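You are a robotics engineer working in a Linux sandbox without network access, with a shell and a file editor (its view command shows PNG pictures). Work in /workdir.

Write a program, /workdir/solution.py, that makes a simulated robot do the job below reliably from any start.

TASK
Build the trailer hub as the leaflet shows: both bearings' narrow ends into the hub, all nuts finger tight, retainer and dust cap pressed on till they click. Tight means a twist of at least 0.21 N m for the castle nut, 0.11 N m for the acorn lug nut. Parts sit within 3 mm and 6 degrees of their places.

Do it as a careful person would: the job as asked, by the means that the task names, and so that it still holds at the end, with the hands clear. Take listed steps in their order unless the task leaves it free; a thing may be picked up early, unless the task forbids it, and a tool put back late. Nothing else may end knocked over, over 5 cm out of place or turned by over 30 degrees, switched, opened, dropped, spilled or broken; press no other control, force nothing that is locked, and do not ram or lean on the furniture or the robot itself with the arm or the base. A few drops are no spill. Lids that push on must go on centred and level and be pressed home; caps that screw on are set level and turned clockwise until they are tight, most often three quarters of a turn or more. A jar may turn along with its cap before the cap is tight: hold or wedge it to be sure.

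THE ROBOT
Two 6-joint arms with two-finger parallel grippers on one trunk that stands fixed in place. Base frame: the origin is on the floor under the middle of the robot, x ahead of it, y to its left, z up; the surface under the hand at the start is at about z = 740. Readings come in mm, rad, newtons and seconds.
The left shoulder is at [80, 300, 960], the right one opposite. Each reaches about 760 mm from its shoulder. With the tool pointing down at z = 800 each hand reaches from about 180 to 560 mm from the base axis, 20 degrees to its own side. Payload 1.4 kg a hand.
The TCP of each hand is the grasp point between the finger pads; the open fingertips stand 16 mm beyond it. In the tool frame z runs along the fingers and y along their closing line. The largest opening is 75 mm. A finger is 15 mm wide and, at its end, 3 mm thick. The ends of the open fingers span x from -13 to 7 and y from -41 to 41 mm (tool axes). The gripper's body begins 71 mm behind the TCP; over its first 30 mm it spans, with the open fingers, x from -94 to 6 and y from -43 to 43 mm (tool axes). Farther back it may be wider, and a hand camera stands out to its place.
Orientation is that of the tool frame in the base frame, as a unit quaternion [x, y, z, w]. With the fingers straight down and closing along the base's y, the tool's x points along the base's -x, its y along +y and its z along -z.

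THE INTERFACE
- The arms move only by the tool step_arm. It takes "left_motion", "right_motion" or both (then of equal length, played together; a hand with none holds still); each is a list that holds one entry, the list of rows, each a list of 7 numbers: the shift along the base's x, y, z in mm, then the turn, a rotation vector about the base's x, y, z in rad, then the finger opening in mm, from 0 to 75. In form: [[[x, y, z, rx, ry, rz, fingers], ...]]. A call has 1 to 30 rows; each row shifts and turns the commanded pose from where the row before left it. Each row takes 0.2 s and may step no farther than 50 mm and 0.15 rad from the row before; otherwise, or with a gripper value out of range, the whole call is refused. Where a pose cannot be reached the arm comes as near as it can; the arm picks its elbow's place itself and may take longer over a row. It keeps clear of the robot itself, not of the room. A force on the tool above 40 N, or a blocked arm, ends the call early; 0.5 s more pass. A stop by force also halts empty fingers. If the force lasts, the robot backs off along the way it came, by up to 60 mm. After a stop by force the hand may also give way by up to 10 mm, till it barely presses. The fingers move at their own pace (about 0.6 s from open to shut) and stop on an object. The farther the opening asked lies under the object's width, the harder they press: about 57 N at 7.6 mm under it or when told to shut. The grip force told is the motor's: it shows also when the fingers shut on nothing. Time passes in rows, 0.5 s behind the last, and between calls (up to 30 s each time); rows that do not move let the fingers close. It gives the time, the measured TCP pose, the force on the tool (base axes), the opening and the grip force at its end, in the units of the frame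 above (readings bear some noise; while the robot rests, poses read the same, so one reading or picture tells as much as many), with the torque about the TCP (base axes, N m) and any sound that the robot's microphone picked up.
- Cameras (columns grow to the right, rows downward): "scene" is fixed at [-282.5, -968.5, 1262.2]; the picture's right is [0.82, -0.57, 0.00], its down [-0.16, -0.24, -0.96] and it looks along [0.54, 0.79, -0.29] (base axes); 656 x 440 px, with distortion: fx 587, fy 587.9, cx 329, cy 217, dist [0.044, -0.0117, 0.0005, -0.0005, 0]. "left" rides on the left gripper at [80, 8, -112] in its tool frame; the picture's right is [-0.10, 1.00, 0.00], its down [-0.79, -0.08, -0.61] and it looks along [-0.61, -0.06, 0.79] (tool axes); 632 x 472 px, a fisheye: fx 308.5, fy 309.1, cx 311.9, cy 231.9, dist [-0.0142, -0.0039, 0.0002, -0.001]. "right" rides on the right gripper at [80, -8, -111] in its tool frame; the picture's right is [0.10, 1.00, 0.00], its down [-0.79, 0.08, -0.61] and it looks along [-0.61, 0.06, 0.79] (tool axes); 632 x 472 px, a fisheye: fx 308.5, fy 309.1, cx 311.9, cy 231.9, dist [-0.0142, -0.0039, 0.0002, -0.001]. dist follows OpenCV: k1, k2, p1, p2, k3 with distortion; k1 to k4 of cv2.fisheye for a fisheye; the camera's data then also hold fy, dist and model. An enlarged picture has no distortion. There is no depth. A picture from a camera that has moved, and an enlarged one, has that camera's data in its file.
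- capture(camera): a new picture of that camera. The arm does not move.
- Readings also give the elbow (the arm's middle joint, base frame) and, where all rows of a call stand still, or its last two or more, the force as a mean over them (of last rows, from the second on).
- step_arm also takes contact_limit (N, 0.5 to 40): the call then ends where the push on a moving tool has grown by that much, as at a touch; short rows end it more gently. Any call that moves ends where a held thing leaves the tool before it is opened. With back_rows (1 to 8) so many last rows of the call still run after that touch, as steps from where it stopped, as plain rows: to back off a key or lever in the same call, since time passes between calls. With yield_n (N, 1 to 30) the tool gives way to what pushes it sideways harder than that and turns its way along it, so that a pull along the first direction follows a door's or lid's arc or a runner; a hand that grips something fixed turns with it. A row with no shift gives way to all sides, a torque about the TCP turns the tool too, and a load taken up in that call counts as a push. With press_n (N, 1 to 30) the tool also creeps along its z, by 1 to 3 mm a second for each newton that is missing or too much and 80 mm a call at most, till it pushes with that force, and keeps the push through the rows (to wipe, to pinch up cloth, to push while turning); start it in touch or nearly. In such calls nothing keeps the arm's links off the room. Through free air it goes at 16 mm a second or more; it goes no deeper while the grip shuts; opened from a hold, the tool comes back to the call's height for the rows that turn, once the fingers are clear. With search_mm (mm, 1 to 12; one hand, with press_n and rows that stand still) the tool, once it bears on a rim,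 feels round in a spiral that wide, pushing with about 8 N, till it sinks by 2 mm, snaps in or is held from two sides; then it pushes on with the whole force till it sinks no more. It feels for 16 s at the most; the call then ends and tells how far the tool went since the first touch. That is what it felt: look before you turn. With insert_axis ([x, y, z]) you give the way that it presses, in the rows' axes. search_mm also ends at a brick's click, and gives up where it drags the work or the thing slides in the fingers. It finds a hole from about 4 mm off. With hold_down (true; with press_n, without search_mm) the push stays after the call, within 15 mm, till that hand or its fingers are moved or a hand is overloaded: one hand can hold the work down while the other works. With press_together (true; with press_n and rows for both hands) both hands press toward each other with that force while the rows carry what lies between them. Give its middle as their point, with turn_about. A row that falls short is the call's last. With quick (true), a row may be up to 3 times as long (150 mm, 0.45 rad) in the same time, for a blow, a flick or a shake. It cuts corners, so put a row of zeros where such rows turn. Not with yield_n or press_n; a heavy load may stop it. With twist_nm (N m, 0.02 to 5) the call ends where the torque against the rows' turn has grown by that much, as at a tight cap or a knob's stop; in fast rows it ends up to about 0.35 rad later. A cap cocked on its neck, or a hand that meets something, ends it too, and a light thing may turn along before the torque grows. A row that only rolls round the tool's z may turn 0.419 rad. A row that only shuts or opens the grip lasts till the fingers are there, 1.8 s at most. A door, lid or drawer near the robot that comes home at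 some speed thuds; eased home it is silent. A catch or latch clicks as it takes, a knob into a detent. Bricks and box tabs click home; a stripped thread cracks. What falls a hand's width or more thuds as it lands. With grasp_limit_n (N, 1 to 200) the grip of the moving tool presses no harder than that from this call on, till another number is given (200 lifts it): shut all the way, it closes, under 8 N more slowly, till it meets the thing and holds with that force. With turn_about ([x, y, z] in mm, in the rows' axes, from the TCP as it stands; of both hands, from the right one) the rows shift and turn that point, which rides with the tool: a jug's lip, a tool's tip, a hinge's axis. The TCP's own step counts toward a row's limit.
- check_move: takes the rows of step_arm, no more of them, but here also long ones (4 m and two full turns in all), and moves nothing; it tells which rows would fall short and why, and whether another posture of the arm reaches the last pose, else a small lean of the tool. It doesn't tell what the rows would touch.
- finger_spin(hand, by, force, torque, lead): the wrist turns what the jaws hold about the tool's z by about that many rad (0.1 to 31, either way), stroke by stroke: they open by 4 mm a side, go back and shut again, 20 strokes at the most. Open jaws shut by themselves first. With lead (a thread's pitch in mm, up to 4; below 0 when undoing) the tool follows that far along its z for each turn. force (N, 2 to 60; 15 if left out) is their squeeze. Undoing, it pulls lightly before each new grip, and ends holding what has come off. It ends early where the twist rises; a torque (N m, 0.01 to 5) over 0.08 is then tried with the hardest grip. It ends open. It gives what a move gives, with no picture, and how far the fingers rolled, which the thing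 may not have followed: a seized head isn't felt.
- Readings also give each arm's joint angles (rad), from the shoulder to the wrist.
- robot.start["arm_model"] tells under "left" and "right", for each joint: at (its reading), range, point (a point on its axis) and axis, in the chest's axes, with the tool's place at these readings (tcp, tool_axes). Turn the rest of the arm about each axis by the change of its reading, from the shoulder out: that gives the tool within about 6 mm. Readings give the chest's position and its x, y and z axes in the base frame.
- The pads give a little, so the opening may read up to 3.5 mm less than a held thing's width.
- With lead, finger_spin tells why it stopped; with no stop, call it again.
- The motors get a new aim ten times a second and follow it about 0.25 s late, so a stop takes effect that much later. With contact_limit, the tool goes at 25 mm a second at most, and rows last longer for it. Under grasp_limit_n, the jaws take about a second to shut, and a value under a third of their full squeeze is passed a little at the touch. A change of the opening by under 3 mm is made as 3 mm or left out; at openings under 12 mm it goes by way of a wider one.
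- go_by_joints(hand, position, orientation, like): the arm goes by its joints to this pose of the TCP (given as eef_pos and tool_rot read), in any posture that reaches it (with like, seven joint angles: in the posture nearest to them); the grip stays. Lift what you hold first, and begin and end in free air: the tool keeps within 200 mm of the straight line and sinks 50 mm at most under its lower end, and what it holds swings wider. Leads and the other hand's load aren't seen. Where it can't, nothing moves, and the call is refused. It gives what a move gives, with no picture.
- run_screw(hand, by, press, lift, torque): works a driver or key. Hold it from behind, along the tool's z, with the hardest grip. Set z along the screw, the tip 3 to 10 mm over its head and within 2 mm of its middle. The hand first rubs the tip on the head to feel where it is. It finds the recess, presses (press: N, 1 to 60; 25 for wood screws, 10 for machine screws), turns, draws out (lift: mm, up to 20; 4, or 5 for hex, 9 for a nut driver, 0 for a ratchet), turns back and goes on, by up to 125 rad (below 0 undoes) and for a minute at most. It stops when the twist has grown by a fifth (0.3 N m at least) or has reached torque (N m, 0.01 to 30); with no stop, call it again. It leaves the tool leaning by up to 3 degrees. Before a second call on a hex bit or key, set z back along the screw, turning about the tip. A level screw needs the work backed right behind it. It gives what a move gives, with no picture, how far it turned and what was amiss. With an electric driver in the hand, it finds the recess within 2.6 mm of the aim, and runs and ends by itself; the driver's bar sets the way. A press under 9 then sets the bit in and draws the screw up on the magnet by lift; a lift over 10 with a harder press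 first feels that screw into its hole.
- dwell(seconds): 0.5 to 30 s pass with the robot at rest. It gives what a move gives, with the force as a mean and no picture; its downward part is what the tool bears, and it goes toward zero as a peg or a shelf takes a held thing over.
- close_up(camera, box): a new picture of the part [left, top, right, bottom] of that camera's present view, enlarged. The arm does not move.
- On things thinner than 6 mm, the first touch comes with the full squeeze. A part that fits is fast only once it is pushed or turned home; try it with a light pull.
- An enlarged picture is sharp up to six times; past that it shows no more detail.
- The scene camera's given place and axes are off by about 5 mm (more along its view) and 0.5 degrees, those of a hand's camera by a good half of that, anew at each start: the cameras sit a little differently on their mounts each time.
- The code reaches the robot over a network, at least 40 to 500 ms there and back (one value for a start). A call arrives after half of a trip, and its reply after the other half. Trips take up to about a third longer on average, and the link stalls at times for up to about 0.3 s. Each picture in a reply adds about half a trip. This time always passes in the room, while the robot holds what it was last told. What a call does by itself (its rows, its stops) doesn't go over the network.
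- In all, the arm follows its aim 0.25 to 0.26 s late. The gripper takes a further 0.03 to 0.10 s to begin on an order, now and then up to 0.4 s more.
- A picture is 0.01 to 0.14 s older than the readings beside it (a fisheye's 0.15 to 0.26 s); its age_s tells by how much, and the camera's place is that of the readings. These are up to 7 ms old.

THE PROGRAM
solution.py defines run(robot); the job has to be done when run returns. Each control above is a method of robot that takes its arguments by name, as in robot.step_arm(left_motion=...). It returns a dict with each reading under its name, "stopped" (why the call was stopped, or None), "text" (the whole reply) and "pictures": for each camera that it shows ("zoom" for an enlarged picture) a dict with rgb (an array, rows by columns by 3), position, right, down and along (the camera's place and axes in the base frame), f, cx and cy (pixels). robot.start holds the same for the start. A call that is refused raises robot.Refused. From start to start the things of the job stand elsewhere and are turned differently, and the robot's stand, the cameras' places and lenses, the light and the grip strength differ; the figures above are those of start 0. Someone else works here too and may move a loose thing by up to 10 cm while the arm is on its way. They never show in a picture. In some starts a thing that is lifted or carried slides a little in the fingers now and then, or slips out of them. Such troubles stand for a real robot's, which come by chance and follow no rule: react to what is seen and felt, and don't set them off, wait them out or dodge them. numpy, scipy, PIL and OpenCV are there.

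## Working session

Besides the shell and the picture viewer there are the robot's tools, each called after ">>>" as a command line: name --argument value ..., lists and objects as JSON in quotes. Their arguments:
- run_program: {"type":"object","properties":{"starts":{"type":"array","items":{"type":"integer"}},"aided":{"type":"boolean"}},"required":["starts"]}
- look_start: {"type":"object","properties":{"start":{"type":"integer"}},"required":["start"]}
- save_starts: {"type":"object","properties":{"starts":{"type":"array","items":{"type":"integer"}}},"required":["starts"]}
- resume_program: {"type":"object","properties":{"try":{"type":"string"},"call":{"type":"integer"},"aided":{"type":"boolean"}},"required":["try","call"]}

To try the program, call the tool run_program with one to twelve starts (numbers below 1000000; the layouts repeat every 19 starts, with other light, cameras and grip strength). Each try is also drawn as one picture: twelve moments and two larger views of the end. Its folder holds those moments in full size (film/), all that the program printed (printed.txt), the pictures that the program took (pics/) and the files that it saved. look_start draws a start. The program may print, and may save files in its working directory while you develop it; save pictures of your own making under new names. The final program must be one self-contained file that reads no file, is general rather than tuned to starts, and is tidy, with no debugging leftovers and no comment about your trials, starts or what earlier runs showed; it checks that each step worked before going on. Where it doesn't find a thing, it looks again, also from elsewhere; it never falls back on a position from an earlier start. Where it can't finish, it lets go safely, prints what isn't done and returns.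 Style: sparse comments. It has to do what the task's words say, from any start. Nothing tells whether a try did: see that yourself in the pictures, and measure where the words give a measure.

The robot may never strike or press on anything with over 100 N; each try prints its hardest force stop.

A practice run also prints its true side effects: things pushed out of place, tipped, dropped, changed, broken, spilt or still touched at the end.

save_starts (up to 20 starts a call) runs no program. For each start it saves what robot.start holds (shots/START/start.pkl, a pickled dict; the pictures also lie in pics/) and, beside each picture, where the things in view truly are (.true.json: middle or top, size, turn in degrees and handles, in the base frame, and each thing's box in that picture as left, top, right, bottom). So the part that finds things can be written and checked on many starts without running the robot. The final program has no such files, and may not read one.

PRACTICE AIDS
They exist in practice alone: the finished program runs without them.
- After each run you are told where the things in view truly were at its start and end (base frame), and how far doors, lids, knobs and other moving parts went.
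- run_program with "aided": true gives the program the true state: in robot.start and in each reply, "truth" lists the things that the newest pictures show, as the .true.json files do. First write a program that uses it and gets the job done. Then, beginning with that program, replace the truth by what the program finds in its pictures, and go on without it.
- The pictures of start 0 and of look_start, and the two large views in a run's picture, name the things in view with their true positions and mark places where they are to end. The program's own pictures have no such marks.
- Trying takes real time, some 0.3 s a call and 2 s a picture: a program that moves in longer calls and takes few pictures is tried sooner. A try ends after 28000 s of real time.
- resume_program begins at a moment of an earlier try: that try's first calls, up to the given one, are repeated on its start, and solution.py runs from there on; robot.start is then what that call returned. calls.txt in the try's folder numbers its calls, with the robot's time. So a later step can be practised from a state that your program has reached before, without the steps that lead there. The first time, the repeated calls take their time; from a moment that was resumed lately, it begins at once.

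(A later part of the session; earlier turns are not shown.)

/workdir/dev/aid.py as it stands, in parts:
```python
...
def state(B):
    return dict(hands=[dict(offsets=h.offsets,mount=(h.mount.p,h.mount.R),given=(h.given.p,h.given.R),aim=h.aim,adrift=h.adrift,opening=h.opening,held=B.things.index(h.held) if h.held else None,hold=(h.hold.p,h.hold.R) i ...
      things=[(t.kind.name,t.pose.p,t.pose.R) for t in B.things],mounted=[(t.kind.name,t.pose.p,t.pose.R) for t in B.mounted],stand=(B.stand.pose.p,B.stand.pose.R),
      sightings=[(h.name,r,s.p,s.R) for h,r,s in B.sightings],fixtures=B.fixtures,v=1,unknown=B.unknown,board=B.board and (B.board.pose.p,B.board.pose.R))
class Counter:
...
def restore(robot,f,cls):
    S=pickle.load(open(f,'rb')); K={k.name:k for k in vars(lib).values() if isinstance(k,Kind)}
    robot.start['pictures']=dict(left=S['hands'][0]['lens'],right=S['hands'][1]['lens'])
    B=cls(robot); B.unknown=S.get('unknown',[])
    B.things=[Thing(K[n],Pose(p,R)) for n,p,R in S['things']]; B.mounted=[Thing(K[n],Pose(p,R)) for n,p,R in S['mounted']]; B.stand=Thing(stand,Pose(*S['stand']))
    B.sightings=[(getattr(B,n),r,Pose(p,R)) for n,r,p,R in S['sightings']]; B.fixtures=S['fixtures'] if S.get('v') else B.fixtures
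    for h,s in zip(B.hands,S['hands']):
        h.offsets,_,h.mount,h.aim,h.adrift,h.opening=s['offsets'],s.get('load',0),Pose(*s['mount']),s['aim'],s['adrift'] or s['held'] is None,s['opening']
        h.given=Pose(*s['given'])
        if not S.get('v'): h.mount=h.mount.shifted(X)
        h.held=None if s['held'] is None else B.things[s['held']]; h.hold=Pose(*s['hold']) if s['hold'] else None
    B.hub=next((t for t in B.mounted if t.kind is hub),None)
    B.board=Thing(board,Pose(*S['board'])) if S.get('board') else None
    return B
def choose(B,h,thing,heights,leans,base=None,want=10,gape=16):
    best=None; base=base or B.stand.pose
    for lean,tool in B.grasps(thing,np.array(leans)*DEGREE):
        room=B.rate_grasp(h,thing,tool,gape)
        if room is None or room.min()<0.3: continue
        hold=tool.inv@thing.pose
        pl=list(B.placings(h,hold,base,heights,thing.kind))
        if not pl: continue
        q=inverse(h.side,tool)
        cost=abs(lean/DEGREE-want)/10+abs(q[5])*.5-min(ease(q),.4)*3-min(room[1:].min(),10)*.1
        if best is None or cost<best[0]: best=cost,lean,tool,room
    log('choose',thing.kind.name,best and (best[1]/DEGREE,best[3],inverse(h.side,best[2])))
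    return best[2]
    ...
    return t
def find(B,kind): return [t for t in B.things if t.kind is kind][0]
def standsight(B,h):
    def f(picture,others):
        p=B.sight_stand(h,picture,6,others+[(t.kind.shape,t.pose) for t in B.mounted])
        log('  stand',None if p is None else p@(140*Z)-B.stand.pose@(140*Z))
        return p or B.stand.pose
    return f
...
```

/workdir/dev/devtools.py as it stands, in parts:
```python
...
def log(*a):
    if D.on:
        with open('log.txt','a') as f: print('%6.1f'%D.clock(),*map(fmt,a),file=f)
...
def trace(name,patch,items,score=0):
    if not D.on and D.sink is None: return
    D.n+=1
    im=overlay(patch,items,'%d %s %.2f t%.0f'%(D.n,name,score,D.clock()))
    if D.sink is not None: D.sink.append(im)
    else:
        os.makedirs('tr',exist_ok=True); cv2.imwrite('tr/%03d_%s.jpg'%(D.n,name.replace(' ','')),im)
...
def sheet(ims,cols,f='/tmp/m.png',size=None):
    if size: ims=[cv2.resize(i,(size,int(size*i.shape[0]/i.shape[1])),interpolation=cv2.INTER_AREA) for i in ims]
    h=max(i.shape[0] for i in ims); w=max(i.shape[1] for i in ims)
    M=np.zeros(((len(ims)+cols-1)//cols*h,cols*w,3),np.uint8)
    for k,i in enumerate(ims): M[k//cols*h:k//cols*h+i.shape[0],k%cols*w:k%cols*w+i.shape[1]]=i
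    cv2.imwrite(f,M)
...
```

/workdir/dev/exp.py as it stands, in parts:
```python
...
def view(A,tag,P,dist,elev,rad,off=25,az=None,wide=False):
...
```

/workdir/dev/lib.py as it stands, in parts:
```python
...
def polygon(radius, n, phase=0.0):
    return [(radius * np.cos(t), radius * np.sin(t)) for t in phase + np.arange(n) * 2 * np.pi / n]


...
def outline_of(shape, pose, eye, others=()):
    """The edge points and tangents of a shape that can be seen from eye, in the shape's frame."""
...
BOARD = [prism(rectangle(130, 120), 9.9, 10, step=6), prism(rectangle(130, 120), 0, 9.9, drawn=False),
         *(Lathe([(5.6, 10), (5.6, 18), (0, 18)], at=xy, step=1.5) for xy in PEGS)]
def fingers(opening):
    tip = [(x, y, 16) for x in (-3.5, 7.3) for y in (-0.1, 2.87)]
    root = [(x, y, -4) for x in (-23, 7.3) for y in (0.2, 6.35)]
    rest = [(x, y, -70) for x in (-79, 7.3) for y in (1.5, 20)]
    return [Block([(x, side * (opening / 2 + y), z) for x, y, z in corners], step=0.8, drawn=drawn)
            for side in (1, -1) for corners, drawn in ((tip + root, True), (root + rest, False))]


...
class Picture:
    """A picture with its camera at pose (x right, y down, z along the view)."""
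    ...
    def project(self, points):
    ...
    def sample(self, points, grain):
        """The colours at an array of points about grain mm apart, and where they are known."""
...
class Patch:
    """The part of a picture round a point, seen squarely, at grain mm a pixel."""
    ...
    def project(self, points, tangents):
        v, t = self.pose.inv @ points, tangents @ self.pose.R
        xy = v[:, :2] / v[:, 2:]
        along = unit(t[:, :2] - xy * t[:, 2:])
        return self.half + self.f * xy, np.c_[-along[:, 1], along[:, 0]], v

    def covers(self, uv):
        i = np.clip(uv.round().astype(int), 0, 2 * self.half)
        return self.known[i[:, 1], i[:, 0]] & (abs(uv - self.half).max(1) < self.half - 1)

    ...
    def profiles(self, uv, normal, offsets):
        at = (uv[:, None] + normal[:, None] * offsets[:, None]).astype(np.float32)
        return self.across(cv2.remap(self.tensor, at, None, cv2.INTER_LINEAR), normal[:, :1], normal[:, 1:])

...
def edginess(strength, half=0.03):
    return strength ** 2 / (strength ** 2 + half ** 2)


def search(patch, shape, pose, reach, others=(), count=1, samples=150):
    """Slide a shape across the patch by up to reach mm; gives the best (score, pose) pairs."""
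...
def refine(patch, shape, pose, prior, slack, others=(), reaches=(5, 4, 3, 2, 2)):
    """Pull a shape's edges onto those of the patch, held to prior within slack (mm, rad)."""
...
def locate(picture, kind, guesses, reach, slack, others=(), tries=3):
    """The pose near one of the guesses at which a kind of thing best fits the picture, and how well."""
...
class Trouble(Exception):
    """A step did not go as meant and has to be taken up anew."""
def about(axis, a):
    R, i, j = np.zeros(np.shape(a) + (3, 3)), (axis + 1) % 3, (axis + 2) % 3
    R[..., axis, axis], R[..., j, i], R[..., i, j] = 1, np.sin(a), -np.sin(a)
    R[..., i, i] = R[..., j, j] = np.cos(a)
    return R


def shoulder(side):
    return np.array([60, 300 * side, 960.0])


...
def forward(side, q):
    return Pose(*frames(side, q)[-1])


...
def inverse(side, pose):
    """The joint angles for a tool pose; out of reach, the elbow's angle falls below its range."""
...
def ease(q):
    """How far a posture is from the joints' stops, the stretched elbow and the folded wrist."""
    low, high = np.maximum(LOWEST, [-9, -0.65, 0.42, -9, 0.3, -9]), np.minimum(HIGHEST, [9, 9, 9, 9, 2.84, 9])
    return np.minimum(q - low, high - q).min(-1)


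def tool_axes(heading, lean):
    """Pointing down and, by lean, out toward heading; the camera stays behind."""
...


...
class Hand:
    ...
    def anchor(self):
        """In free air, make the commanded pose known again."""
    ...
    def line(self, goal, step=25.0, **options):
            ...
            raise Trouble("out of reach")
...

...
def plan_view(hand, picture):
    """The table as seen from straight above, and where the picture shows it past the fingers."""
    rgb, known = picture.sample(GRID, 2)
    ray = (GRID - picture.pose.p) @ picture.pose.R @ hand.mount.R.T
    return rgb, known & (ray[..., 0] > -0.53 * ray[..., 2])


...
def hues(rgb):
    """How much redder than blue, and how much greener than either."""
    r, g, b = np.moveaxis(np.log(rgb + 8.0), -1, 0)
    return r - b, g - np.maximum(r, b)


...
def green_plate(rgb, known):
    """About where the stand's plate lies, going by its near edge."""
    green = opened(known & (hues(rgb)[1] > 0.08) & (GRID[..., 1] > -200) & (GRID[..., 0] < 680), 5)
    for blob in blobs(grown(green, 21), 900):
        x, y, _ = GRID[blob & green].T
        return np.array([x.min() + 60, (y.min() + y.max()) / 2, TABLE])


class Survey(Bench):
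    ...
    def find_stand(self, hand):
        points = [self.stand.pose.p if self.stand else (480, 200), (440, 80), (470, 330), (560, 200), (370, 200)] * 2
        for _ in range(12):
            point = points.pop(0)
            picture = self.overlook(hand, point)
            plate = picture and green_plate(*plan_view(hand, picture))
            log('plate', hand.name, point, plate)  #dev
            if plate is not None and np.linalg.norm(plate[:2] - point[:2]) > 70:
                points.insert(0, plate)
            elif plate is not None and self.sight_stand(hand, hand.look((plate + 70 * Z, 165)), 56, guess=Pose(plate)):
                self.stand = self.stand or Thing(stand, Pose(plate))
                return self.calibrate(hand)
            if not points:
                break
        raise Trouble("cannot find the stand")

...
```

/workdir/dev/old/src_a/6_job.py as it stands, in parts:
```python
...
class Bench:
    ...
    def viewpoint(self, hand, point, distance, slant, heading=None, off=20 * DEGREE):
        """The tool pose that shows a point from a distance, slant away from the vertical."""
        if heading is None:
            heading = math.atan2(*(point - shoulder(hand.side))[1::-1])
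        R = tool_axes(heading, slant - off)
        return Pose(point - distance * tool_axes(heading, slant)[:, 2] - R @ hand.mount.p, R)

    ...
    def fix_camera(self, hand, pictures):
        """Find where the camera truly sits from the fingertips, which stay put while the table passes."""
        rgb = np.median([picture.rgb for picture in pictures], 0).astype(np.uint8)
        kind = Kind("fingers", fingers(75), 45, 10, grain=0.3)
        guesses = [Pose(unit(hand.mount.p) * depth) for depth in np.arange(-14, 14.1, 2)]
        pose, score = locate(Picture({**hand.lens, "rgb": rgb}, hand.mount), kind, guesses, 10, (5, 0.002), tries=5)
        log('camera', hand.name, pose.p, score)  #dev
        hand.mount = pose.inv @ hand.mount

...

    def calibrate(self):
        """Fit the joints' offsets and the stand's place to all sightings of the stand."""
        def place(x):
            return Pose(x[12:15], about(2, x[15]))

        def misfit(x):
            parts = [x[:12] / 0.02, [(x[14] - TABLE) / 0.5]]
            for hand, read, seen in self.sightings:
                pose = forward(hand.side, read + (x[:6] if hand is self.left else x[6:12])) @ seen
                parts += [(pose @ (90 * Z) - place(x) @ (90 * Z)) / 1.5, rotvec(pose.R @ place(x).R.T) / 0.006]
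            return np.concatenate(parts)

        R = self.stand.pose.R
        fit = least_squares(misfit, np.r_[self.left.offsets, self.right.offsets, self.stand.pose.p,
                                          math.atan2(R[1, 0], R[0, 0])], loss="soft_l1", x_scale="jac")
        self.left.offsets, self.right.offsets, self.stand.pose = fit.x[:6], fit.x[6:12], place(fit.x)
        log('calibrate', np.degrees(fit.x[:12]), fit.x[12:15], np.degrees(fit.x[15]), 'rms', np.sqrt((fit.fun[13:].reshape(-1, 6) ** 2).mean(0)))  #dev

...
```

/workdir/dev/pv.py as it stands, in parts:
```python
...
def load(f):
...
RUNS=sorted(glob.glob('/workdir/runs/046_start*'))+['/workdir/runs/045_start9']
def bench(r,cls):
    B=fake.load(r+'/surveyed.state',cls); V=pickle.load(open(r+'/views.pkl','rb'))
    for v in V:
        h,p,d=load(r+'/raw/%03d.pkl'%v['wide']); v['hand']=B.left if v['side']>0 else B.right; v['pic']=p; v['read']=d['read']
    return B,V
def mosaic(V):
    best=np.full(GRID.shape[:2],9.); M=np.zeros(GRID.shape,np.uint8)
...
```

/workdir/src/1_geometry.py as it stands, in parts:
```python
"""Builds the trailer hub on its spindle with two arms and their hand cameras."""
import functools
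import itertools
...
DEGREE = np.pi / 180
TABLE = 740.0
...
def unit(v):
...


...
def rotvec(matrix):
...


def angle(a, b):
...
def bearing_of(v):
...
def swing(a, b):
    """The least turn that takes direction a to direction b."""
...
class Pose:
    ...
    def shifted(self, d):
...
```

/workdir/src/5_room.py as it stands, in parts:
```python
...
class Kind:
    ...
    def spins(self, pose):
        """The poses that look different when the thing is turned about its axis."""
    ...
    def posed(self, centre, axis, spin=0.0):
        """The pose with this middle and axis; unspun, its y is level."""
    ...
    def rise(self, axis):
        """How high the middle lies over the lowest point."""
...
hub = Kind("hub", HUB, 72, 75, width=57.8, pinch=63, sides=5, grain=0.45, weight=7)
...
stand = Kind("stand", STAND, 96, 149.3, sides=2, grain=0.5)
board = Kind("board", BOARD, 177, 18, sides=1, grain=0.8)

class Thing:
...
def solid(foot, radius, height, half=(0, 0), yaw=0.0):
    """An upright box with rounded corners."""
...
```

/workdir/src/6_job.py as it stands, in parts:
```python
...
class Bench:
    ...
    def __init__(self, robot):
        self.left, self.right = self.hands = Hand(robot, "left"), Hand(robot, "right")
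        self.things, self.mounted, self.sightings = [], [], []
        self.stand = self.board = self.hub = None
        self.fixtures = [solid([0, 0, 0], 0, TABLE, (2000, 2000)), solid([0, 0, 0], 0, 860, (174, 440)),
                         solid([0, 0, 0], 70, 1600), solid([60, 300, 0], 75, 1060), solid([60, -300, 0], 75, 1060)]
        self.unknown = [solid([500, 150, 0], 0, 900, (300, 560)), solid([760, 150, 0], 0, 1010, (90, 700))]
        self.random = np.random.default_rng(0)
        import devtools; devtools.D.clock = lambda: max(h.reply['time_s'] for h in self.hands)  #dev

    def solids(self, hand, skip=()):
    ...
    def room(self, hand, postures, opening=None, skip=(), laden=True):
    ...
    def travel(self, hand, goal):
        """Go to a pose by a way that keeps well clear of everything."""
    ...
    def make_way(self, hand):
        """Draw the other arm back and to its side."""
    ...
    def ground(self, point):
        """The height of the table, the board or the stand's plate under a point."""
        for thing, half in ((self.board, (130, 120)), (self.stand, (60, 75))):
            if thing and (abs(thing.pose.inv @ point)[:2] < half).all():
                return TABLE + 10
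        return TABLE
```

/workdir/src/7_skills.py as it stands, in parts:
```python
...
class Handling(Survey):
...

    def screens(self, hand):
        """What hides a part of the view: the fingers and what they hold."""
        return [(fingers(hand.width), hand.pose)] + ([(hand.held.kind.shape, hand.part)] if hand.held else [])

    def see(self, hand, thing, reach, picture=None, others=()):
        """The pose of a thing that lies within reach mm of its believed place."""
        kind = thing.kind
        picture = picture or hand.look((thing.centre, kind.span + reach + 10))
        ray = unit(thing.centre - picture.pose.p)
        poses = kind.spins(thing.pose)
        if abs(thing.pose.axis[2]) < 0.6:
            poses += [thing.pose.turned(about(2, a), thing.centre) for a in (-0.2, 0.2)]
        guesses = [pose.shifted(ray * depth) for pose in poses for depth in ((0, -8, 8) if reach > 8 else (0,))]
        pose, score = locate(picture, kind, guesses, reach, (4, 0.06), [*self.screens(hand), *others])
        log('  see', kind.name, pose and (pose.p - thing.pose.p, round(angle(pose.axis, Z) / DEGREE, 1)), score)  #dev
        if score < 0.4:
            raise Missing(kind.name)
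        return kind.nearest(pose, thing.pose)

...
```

View /tmp/m.png

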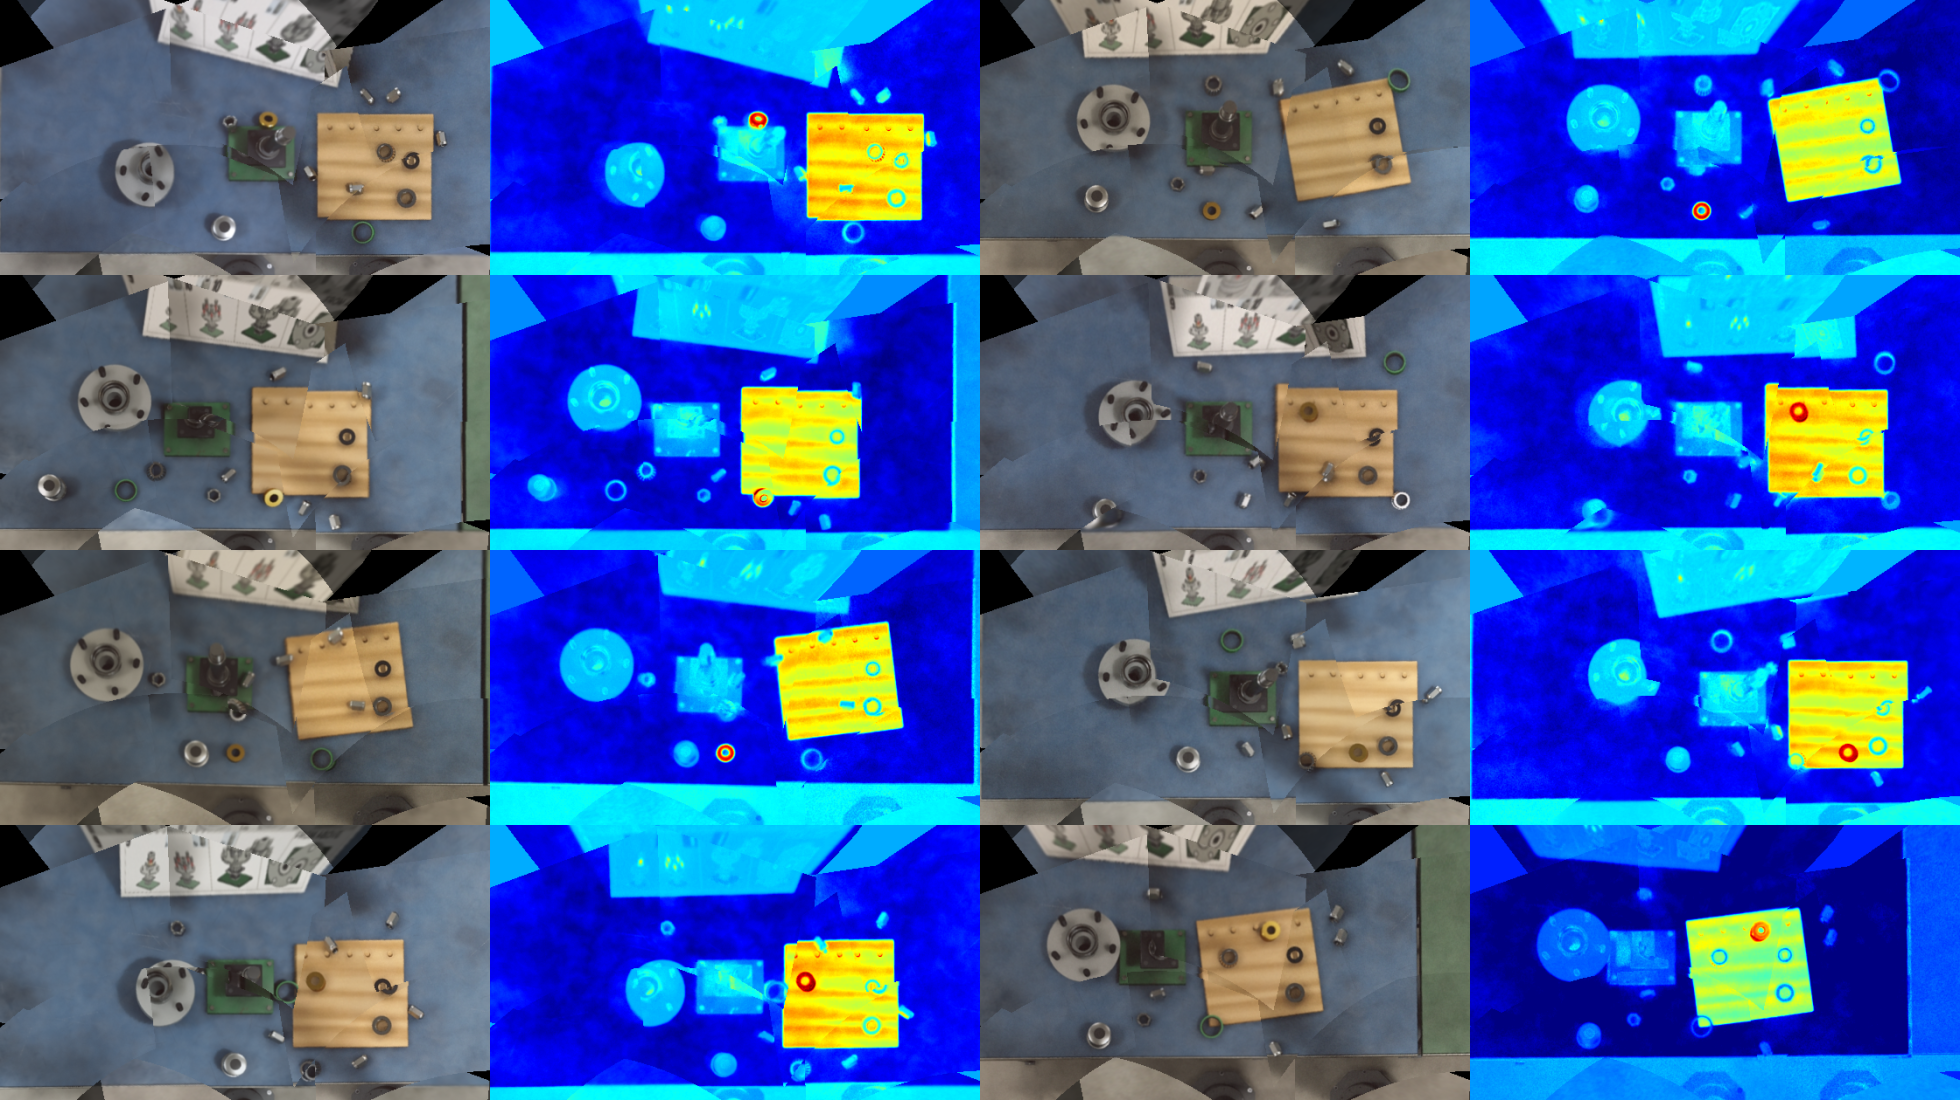

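```bash
cd /workdir; cat > src/6b_survey.py <<'E'
# ---------------------------------------------------------------- looking round

GRID = np.dstack(np.meshgrid(np.arange(170, 800, 2.0), np.arange(-420, 700, 2.0), [TABLE + 8], indexing="ij"))
LOOKOUTS = [(330, -260), (570, -240), (450, -120), (330, -20), (570, 60), (330, 230), (570, 400), (330, 500)]
PARTS = [seal, inner, outer, hub, washer, castle, retainer, cap] + 5 * [lug]


def plan_view(hand, picture):
    """The table as seen from straight above, and where the picture shows it past the fingers."""
    rgb, known = picture.sample(GRID, 2)
    ray = (GRID - picture.pose.p) @ picture.pose.R @ hand.mount.R.T
    return rgb, known & (ray[..., 0] > -0.53 * ray[..., 2])


def disc(size):
    return cv2.getStructuringElement(cv2.MORPH_ELLIPSE, (size, size))


def grown(mask, size):
    return cv2.dilate(mask.astype(np.uint8), disc(size)) > 0


def shrunk(mask, size):
    return ~grown(~mask, size)


def opened(mask, size):
    return grown(shrunk(mask, size), size)


def blobs(mask, least):
    count, labels, stats, _ = cv2.connectedComponentsWithStats(mask.astype(np.uint8))
    return [labels == k for k in sorted(range(1, count), key=lambda k: -stats[k, 4]) if stats[k, 4] >= least]


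def hull_of(cells):
    corners = cv2.convexHull(np.clip(cells, -5000, 5000).round().astype(np.int32)[:, ::-1])
    return cv2.fillConvexPoly(np.zeros(GRID.shape[:2], np.uint8), corners, 1) > 0


def cell_of(points):
    return (points - GRID[0, 0])[..., :2] / 2


def on_ray(eye, points, height):
    return eye + (points - eye) * ((height - eye[2]) / np.minimum(points[..., 2:] - eye[2], -1))


def shadow(solids, eye):
    """The cells of the plan view that solids cover as seen from eye."""
    mask = np.zeros(GRID.shape[:2], bool)
    for x, y, c, s, a, b, r, *heights in solids:
        rim = [(u + a * np.sign(u), v + b * np.sign(v)) for u, v in polygon(r + 0.01, 12, 0.1)]
        points = np.array([(x + c * u - s * v, y + s * u + c * v, z) for u, v in rim for z in heights])
        mask |= hull_of(cell_of(on_ray(eye, points, TABLE + 8)))
    return mask


def hues(rgb):
    """How much redder than blue, and how much greener than either."""
    r, g, b = np.moveaxis(np.log(rgb + 8.0), -1, 0)
    return r - b, g - np.maximum(r, b)


def green_plate(rgb, known):
    """About where the stand's plate lies, going by its near edge."""
    green = opened(known & (hues(rgb)[1] > 0.08) & (GRID[..., 1] > -200) & (GRID[..., 0] < 680), 5)
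    for blob in blobs(grown(green, 21), 900):
        x, y, _ = GRID[blob & green].T
        return np.array([x.min() + 60, (y.min() + y.max()) / 2, TABLE])


def axes_at(tilts, count):
    return [about(2, 2 * np.pi * k / count) @ about(1, tilt * DEGREE) @ Z
            for tilt in tilts for k in range(count if tilt % 180 else 1)]


def ways_to_lie(kind, oddness):
    """The axes and spins of a part that lies plainly (0), leans on an edge (1) or has tumbled (2)."""
    if kind is lug:
        return [(axis, np.pi / 6 * (abs(axis[2]) < 0.9)) for axis in axes_at(([92], [0, 68, 114], [180, 45])[oddness], 24)]
    tumbled = [] if kind is outer else [90] if kind in (seal, inner, washer) else [90, 180]
    axes = axes_at(([0], [14, 29], tumbled)[oddness], (1, 8, 16)[oddness])
    return [(axis, spin * DEGREE) for axis in axes for spin in ((0, 15, 30, 45) if kind is castle else (0,))]


def evidence(patch, shape, pose, others):
    """By how many mm a shape's edges that show in the patch outweigh those that do not."""
    points, tangents = outline_of(shape, pose, patch.pose.p, others)
    if len(points) < 12:
        return -99.0
    uv, normal, _ = patch.project(pose @ points, tangents @ pose.R.T)
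    g = patch.profiles(uv, normal, np.arange(-2, 2.1, 0.5))
    peak = g[:, 2:-2].max(1)
    apart = (uv[:, None] - uv) * patch.grain
    crowd = np.exp(-(apart ** 2).sum(2) / 18 - (apart * normal[:, None]).sum(2) ** 2 / 0.7).sum(1) / 7.5
    return float(((edginess(peak) * (peak >= 0.97 * g.max(1)) - 0.33) / crowd * patch.covers(uv)).sum())


class Survey(Bench):
    def viewpoint(self, hand, point, distance, slant, heading):
        """The tool pose that shows a point from a distance, slant away from the vertical."""
        R = tool_axes(heading, slant - 13 * DEGREE)
        return Pose(point - distance * tool_axes(heading, slant)[:, 2] - R @ hand.mount.p, R)

    def usable(self, hand, pose):
        q = inverse(hand.side, pose)
        return ease(q) > 0.03 and self.room(hand, q)[0] > 25

    def overlook(self, hand, point, distance=400, aside=0.0, slant=0):
        """Bring the camera over a point, about as asked, and take in the whole view."""
        self.make_way(hand)
        point = np.array([*point[:2], TABLE + 10])
        ahead = bearing_of(point - shoulder(hand.side))
        views = itertools.product(range(220, 700, 40), range(12, 64, 6), np.arange(-5, 6) * 0.3)
        for far, tilt, turned in sorted(views, key=lambda v: abs(v[0] - distance) / 5 + abs(v[1] - slant) + 18 * abs(v[2] - aside)):
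            pose = self.viewpoint(hand, point, far, tilt * DEGREE, ahead + turned)
            if self.usable(hand, pose):
                hand.opening = 75.0
                self.travel(hand, pose)
                return hand.look()
        raise Trouble("no view of the table")

    def hand_for(self, point):
        return self.left if point[1] > -10 else self.right

    @staticmethod
    def screens(hand):
        """What hides a part of the view: the fingers and what they hold."""
        return [(fingers(hand.width), hand.pose)] + ([(hand.held.kind.shape, hand.part)] if hand.held else [])

    @staticmethod
    def fix_camera(hand, pictures):
        """Find where the camera truly sits from the fingertips, which stay put while the table passes."""
        rgb = np.median([picture.rgb for picture in pictures], 0).astype(np.uint8)
        kind = Kind("fingers", fingers(75), 45, 10, grain=0.3)
        guesses = [Pose(unit(hand.mount.p) * depth) for depth in np.arange(-14, 14.1, 2)]
        pose, score = locate(Picture({**hand.lens, "rgb": rgb}, hand.mount), kind, guesses, 10, (5, 0.002), tries=5)
        log('camera', hand.name, pose.p, score)  #dev
        hand.mount = pose.inv @ hand.mount

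    def sight_landmark(self, hand, read, picture, thing, reach):
        """Look for the stand or the board in a picture, and note how it lay to the tool."""
        tool, ray = picture.pose @ hand.mount.inv, unit(thing.centre - picture.pose.p)
        guesses = [thing.pose.shifted(0.75 * depth * ray).turned(about(2, a))
                   for depth in np.arange(-reach, reach + 1, 8) for a in ((0, -0.06, 0.06) if reach > 20 else (0,))]
        pose, score = locate(picture, thing.kind, guesses, reach, (8, 0.04), [(fingers(75), tool)])
        log('  seen', thing.kind.name, hand.name, pose and pose.p - thing.pose.p, score)  #dev
        if score > 0.45:
            self.sightings.append((hand, read, thing, tool.inv @ pose))
            self.calibrate(hand)
        return score > 0.45

    def calibrate(self, hand):
        """Fit an arm's joint offsets to its sightings; the left arm's also fix the places of what it saw."""
        sightings = [sighting[1:] for sighting in self.sightings if sighting[0] is hand]
        loose = [thing for thing in (self.stand, self.board) if thing and hand is self.left]

        def place(x):
            for thing, (px, py, yaw) in zip(loose, x[6:].reshape(-1, 3)):
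                thing.pose = Pose([px, py, TABLE], about(2, yaw))

        def misfit(x):
            place(x)
            parts = [x[:6] / 0.03, (x - start)[6:] / 100]
            for read, thing, seen in sightings:
                pose, middle = forward(hand.side, read + x[:6]) @ seen, thing.kind.middle * Z
                blur = np.linalg.norm(seen.p - hand.mount.p) / 200
                parts += [(pose @ middle - thing.centre) / blur, rotvec(pose.R @ thing.pose.R.T) / blur / 0.004]
            return np.concatenate(parts)

        start = np.concatenate([hand.offsets, *([*t.pose.p[:2], bearing_of(t.pose.R[:, 0])] for t in loose)])
        fit = least_squares(misfit, start, loss="soft_l1", x_scale=[0.01] * 6 + [3, 3, 0.01] * len(loose))
        hand.offsets = fit.x[:6]
        place(fit.x)
        log('calibrate', hand.name, np.degrees(fit.x[:6]), fit.x[6:], 'rms', np.sqrt((fit.fun[len(start):].reshape(-1, 6) ** 2).mean(0)))  #dev

    def find_stand(self, hand):
        points = [self.stand.pose.p if self.stand else (480, 200), (440, 80), (470, 330), (560, 200), (370, 200)] * 3
        for _ in range(15):
            point = points.pop(0)
            plate = green_plate(*plan_view(hand, self.overlook(hand, point)))
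            if plate is not None and np.linalg.norm(plate[:2] - point[:2]) > 70:
                points.insert(0, plate)
            elif plate is not None:
                if hand is self.left:
                    self.stand = Thing(stand, Pose(plate))
                if self.sight_landmark(hand, hand.read, hand.look((plate + 70 * Z, 165)), self.stand, 64):
                    return
        raise Trouble("cannot find the stand")

    def study_stand(self, hand, count):
        """Look at the stand from postures as unlike as can be."""
        chance, seen = self.random, [hand.q]
        for _ in range(count):
            poses = (self.viewpoint(hand, self.stand.centre, chance.uniform(230, 330 if hand is self.left else 600),
                                    chance.uniform(18, 60) * DEGREE, chance.uniform(-1.8, 1.8)) for _ in range(300))
            poses = list(itertools.islice((pose for pose in poses if self.usable(hand, pose)), 20))
            if poses:
                self.travel(hand, max(poses, key=lambda pose: min(
                    np.linalg.norm((inverse(hand.side, pose) - q) * [1, 2, 2, 1, 1, 0.4]) for q in seen)))
                picture = hand.look((self.stand.centre, 135))
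                if self.sight_landmark(hand, hand.read, picture, self.stand, 32 if len(seen) < 3 else 16):
                    seen.append(hand.q)

    def get_bearings(self):
        """Find the stand, the board and the table's edges, and how the arms and their cameras truly sit."""
        for hand in self.hands:
            hand.anchor()
            hand.line(hand.pose.shifted([0, 0, 950 - hand.pose.p[2]]))
        views = []
        for point in LOOKOUTS:
            hand = self.hand_for(point)
            picture = self.overlook(hand, point)
            views.append((hand, hand.read, picture))
        for hand, count in ((self.left, 6), (self.right, 2)):
            self.fix_camera(hand, [picture for who, _, picture in views if who is hand])
            self.find_stand(hand)
            self.study_stand(hand, count)
        self.find_board(views)
        self.chart(*self.mosaic(views))

    def mosaic(self, views):
        """How much warmer in colour than the mat each cell is, by the steepest view of it, and which were seen."""
        warmth, steepest = np.zeros(GRID.shape[:2]), np.full(GRID.shape[:2], 0.45)
        for hand, read, picture in views:
            picture.pose = forward(hand.side, read + hand.offsets) @ hand.mount
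            rgb, known = plan_view(hand, picture)
            steep = known * -unit(GRID - picture.pose.p)[..., 2]
            warm = hues(rgb)[0]
            warmth = np.where(steep > steepest, warm - np.percentile(warm[known], 15), warmth)
            steepest = np.maximum(steepest, steep)
        return warmth, steepest > 0.45

    def find_board(self, views):
        wood = opened(self.mosaic(views)[0] > 0.62, 25)
        for blob in blobs(wood, 5000)[:1]:
            (x, y), _, yaw = cv2.minAreaRect(GRID[blob][:, :2].astype(np.float32))
            self.board = Thing(board, Pose([x, y, TABLE], about(2, ((yaw + 45) % 90 - 135) * DEGREE)))
            for hand in self.hands:
                for point in (self.board.centre, self.board.centre + 30 * X):
                    picture = self.overlook(hand, point, 440, self.random.uniform(-0.5, 0.5))
                    views.append((hand, hand.read, picture))
                    self.sight_landmark(hand, hand.read, picture, self.board, 32)

    def chart(self, warmth, known):
        """Mark out the mat and the leaflet, and see where the hub lies."""
        mat = opened(known & (warmth < 0.2), 9)
        self.mat = hull_of(np.argwhere(np.any(blobs(mat, 3000), 0)))
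        overhead = np.array([400, 0, 1e5])
        grey = known & ~mat & ~shadow([s for t in (self.stand, self.board) if t for s in t.solids()], overhead)
        depth = cv2.distanceTransform((grey & self.mat).astype(np.uint8), cv2.DIST_L2, 5) * (GRID[..., 0] < 660)
        peaks = np.argwhere((depth == cv2.dilate(depth, disc(61))) & (depth > 15))
        for i, j in sorted(peaks, key=lambda peak: peak[0] / 10 - depth[tuple(peak)])[:4]:
            if self.find_hub(GRID[i, j]):
                grey &= np.linalg.norm((GRID - self.things[-1].centre)[..., :2], axis=-1) > 100
                break
        self.unknown = []
        for blob in blobs(opened(grey & grown(self.mat, 41) & (GRID[..., 0] > 560) & (abs(GRID[..., 1] - 170) < 480), 31), 2000)[:1]:
            front = np.array([GRID[column.argmax(), j] for j, column in enumerate(blob.T) if column.any()])
            lines = [(about(2, a), front @ about(2, a)) for a in np.arange(-25, 26) * DEGREE]
            R, local = max(lines, key=lambda line: (line[1][:, 0] < np.percentile(line[1][:, 0], 10) + 6).sum())
            foot = local[local[:, 0] < np.percentile(local[:, 0], 10) + 14]
            x, y, half = np.median(foot[:, 0]) - 5, (foot[0, 1] + foot[-1, 1]) / 2, 445 - min(np.ptp(foot[:, 1]), 420) / 2
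            self.unknown = [solid(R @ [x + 100 + 14 * k, y, TABLE], 0, 40 * k + 40, (100 - 14 * k, half), bearing_of(R[:, 0]))
                            for k in range(7)]
            log('leaflet', R @ [x + 100, y, 0], bearing_of(R[:, 0]) / DEGREE, half)  #dev

    def find_hub(self, point):
        hand = self.hand_for(point)
        picture = self.overlook(hand, point)
        guesses = hub.spins(Pose([*point[:2], self.ground(point)]))
        pose, score = locate(picture, hub, guesses, 70, (8, 0.06), self.screens(hand))
        if score > 0.3:
            picture = hand.look((pose @ (45 * Z), 110))
            pose, score = locate(picture, hub, hub.spins(pose), 10, (6, 0.06), self.screens(hand))
        log('hub?', point, pose and pose.p, score)  #dev
        if score > 0.5:
            self.things.append(self.grounded(Thing(hub, pose), picture.pose.p))
        return score > 0.5

    def grounded(self, thing, eye):
        """Slide a thing along its line of sight till it rests on what is under it."""
        centre, axis = thing.centre, thing.pose.axis
        for level in (Z, -Z):
            if angle(axis, level) < 5 * DEGREE:
                thing.pose, axis = thing.pose.turned(swing(axis, level), centre), level
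        downhill = unit(axis * [1, 1, 0]) * np.sign(axis[2])
        if thing.kind is lug:
            downhill *= -14 * (abs(axis[2]) > 0.15)
        else:
            downhill *= 0.8 * thing.kind.radius * (abs(axis[2]) > 0.6)
        height = self.ground(centre + downhill) + thing.kind.rise(axis)
        if abs(height - centre[2]) < 16:
            thing.pose = thing.pose.shifted(on_ray(eye, centre, height) - centre)
        return thing

    def oddities(self, hand, picture, passed):
        """The cells in good view whose colour is not that of the mat, the board, the plate or a known thing."""
        rgb, known = plan_view(hand, picture)
        eye, (warmth, green) = picture.pose.p, hues(rgb)
        plate, wood = (shadow(t.solids()[:1] if t else [], eye) for t in (self.stand, self.board))
        hidden = shadow(self.stand.solids()[1:] + self.unknown + [s for t in self.things + self.mounted for s in t.solids()], eye)
        known &= shrunk(self.mat, 9) & ~grown(hidden, 7) & (unit(GRID - eye)[..., 2] < -0.62) & ~passed
        bare = known & ~plate & ~wood
        if bare.sum() < 200:
            return known & False
        warmth -= np.median(warmth[bare])
        plain = (((warmth < 0.16) & ~shrunk(plate | wood, 9)) | ((green > 0.03) & grown(plate, 9))
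                 | ((warmth > 0.56) & (warmth < 1.2) & grown(wood, 9)))
        rim = grown(plate | wood, 9) & ~shrunk(plate | wood, 9)
        return known & (opened(~plain, 5) | (opened(~plain, 3) & ~rim) | ((green > 0.08) & ~grown(plate, 9)))

    def identify(self, hand, picture, spot, kinds):
        """The part, of some kinds, that a picture shows near a spot of the plan view."""
        eye, best = picture.pose.p, (0.0, None)
        others = self.screens(hand) + [(t.kind.shape, t.pose) for t in [self.stand, *self.mounted, *self.things]
                                       if t.kind.height > 40 and np.linalg.norm(t.centre - spot) < 260]
        coarse, fine = (Patch(picture, spot, 52, grain) for grain in (0.7, 0.3))
        for oddness, enough in enumerate((70, 45, 35)):
            hits = []
            for kind in kinds:
                guesses = [kind.posed(on_ray(eye, spot, self.ground(spot) + kind.rise(axis) - 4 * (oddness == 1)), axis, spin)
                           for axis, spin in ways_to_lie(kind, oddness)]
                found = [hit for guess in guesses for hit in search(coarse, kind.shape, guess, 20, others[:1])]
                hits += [(kind, pose) for _, pose in sorted(found, key=lambda hit: -hit[0])[:3]]
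            for kind, prior in hits:
                pose = refine(coarse, kind.shape, prior, prior, (3, 0.1), others, (4, 3, 2, 2))
                pose = refine(fine, kind.shape, pose, prior, (3, 0.1), others, (4, 3, 2))
                best = max(best, (evidence(fine, kind.shape, pose, others), Thing(kind, pose)), key=lambda fit: fit[0])
                self.debug.append((round(evidence(fine, kind.shape, pose, others)), kind.name, oddness))  #dev
            if best[0] > enough:
                break
        if best[1]: trace(best[1].kind.name, fine, [(best[1].kind.shape, best[1].pose, others)], best[0])  #dev
        return self.grounded(best[1], eye) if best[0] > 30 else None

    def lacking(self):
        """The kinds of part that are neither in place nor known to lie somewhere; a bearing may lie either way up."""
        count = collections.Counter(inner if kind is outer else kind for kind in PARTS)
        count.subtract(inner if t.kind is outer else t.kind for t in self.things + self.mounted)
        return [kind for kind in dict.fromkeys(PARTS) if count[inner if kind is outer else kind] > 0]

    def scan(self, hand, picture):
        """Name whatever unknown things a whole view shows."""
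        passed = np.zeros(GRID.shape[:2], bool)
        for _ in range(14):
            odd, kinds = self.oddities(hand, picture, passed), [kind for kind in self.lacking() if kind is not hub]
            found = [blob for blob in blobs(shrunk(grown(odd, 9), 9), 40)]
            if not found or not kinds:
                return
            cells = GRID[found[0]]
            far = cells[np.linalg.norm(cells - cells.mean(0), axis=1).argmax()]
            spot = cells[np.linalg.norm(cells - far, axis=1) < 68].mean(0)
            thing = self.identify(hand, hand.look((spot, 60)), spot, kinds)
            if thing and all(np.linalg.norm(thing.centre - other.centre) > 16 for other in self.things):
                log('found', thing.kind.name, thing.centre, 'tilt', angle(thing.pose.axis, Z) / DEGREE)  #dev
                self.things.append(thing)
            passed |= np.linalg.norm(GRID - spot, axis=-1) < (8 if thing else 26)

    def survey(self, first=()):
        """Look over the table, from ever other sides, till every part is accounted for."""
        chance = self.random
        views = [(point, 330, aside, 0) for point in first for aside in (0, -0.9, 0.9)] + [(point, 400, 0, 0) for point in LOOKOUTS]
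        for _ in range(2):
            views += [(self.stand.centre + [30, 0, 0], 320, aside, 30) for aside in (-1.5, 1.5, 0)]
            views += [(point + chance.uniform(-60, 60, 2), 350, chance.uniform(-1.2, 1.2), 25) for point in np.array(LOOKOUTS)]
        for point, distance, aside, slant in views:
            if not self.lacking():
                break
            hand = self.hand_for(point)
            if hub in self.lacking():
                self.find_hub(np.array([*point[:2], TABLE]))
            self.scan(hand, self.overlook(hand, point, distance, aside, slant))


E
python3 - <<'E'
s=open('/workdir/src/1_geometry.py').read().replace("import functools","import collections\nimport functools"); open('/workdir/src/1_geometry.py','w').write(s)
s=open('/workdir/src/6_job.py').read()
s=s.replace('''        """The height of the table, the board or the stand's plate under a point."""
        for thing, half in ((self.board, (130, 120)), (self.stand, (60, 75))):
            if thing and (abs(thing.pose.inv @ point)[:2] < half).all():
                return TABLE + 10
''','''        """The height of the table, the board, its rib or the stand's plate under a point."""
        for thing, middle, half, height in ((self.board, (85, 10), (9, 13), 18), (self.board, 0, (130, 120), 10),
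                                            (self.stand, 0, (60, 75), 10)):
            if thing and (abs((thing.pose.inv @ point)[:2] - middle) < half).all():
                return TABLE + height
''').replace("        self.stand = self.board = self.hub = None\n","        self.stand = self.board = self.hub = self.mat = None\n        self.debug = []  #dev\n")
open('/workdir/src/6_job.py','w').write(s)
s=open('/workdir/src/7_skills.py').read()
a=s.index("    def screens(self"); b=s.index("    def see(self"); s=s[:a]+s[b:]
open('/workdir/src/7_skills.py','w').write(s)
s=open('/workdir/src/5_room.py').read().replace('board = Kind("board", BOARD, 177, 18, sides=1, grain=0.8)','board = Kind("board", BOARD, 177, 18, sides=1, grain=1.0)'); open('/workdir/src/5_room.py','w').write(s)
s=open('/workdir/dev/aid.py').read()
s=s.replace("sightings=[(h.name,r,s.p,s.R) for h,r,s in B.sightings]","sightings=[(h.name,r,s.p,s.R,t.kind.name) for h,r,t,s in B.sightings],mat=B.mat")
s=s.replace("    B.sightings=[(getattr(B,n),r,Pose(p,R)) for n,r,p,R in S['sightings']]; ","    B.mat=S.get('mat'); ")
s=s.replace("    return B\ndef choose","    B.sightings=[(getattr(B,n),r,B.board if k==['board'] else B.stand,Pose(p,R)) for n,r,p,R,*k in S['sightings']]\n    return B\ndef choose")
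s=s[:s.index('def choose')]+s[s.index('def find('):s.index('def standsight')]+s[s.index('def txt'):]
open('/workdir/dev/aid.py','w').write(s)
E
python3 build.py
cat > dev/t_survey.py <<'E'
import sys,os,time; sys.path.insert(0,'/workdir/dev')
from pv import *
os.chdir('/tmp'); open('log.txt','w')
class Off(Assembly):
    def overlook(s,hand,point,*a):
        c=[v for v in s.V if v['hand'] is hand]; v=min(c,key=lambda v:np.linalg.norm(np.array(v['point'])-point[:2]+s.random.normal(0,20,2)))
        return s.goto(v)
    def goto(s,v):
        h=v['hand']; h.read=v['read']; v['pic'].pose=h.eye; h.reply=dict(h.reply); h.reply[h.name+'_gripper_width']=75
        def look(*spots):
            if not spots: return v['pic']
            best=min(v['zooms'],key=lambda z:np.linalg.norm(z[1]-spots[0][0]),default=None)
            if best is None or np.linalg.norm((best[1]-spots[0][0])[:2])>60: s.nozoom+=1; return v['pic']
            return Picture(pickle.load(open(s.r+'/raw/%03d.pkl'%best[0],'rb'))['data'],h.eye)
        h.look=look; return v['pic']
def make(r):
    B,V=bench(r,Off); B.V=V; B.r=r; B.nozoom=0
    views=[(v['hand'],v['read'],v['pic']) for v in V]
    B.find_board(views); B.chart(*B.mosaic(views)); return B,V
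if __name__=='__main__':
  ims=[]
  for r in RUNS[int(sys.argv[1]):int(sys.argv[2])]:
    log('=====',r); B,V=make(r)
    for v in V:
        p=B.goto(v); odd=B.oddities(v['hand'],p,np.zeros(GRID.shape[:2],bool)); rgb,known=plan_view(v['hand'],p)
        im=(rgb*np.where(known,1,.45)[...,None]).astype(np.uint8); im[odd]=(255,0,0); im[shadow(B.unknown[:1],np.array([400,0,1e5]))&~shrunk(shadow(B.unknown[:1],np.array([400,0,1e5])),3)]=(255,255,0)
        ims.append(im[::-1,::-1,::-1].copy())
    ims.append(np.dstack([B.mat*200]*3).astype(np.uint8)[::-1,::-1])
  devtools.sheet(ims,4,size=490)
E
python3 dev/t_survey.py 3 5; cut -c1-170 /tmp/log.txt
```

```text
   0.0 ===== /workdir/runs/046_start11
   0.0   seen board left [10.57  7.45 -0.3 ] 0.81
   0.0 calibrate left [ 0.05 -0.41 -0.62  0.68  0.36 -1.2 ] [ 450.7   151.33    0.    425.57 -107.6    -1.58] rms [0.72 0.86 0.33 0.73 0.74 0.41]
   0.0   seen board left [ 5.27 -4.9  -3.81] 0.68
   0.0 calibrate left [ 0.01 -0.43 -0.64  0.74  0.32 -1.29] [ 450.5   151.46    0.    428.19 -110.31   -1.58] rms [0.86 0.91 0.57 0.87 0.7  0.4 ]
   0.0   seen board right [-4.22 -2.27 -4.51] 0.60
   0.0 calibrate right [-1.72  1.6  -1.03  4.98 -0.27  1.63] [] rms [1.86 0.88 1.33 1.14 2.38 1.36]
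   0.0   seen board right [-3.9  -2.32 -3.61] 0.61
   0.0 calibrate right [-1.61  1.81 -1.47  5.17 -0.06  1.79] [] rms [1.66 0.99 1.5  1.06 2.4  1.66]
   0.0 hub? [478. 362. 748.] [461.99 354.37 739.87] 0.81
   0.0 leaflet [710.56  40.49   0.  ] -1.00 235.00
   0.0 ===== /workdir/runs/046_start12
   0.0   seen board left [-6.71 -1.28  1.7 ] 0.69
   0.0 calibrate left [ 0.01 -0.71 -0.13  1.5  -1.02 -1.73] [494.13 197.4   -0.02 491.37 -95.01  -1.47] rms [0.81 1.01 0.66 0.47 0.55 0.46]
   0.0   seen board left [0.   0.04 1.52] 0.69
   0.0 calibrate left [ 0.02 -0.65 -0.2   1.51 -1.   -1.75] [494.3  197.41  -0.02 491.39 -94.92  -1.47] rms [0.78 0.97 0.65 0.48 0.52 0.42]
   0.0   seen board right [ 7.83 -3.39 -0.05] 0.72
   0.0 calibrate right [ 1.19 -0.69  0.12  0.08  1.99  0.56] [] rms [1.88 1.34 1.75 1.13 1.47 0.85]
   0.0   seen board right [ 7.32 -2.42 -0.17] 0.72
   0.0 calibrate right [ 1.12 -0.9   0.4  -0.08  1.8   0.74] [] rms [1.99 1.28 1.54 1.33 1.62 0.76]
   0.0 hub? [536. 454. 748.] [515.1  450.76 741.26] 0.84
   0.0 leaflet [772.32 119.77   0.  ] -7.00 269.74
```

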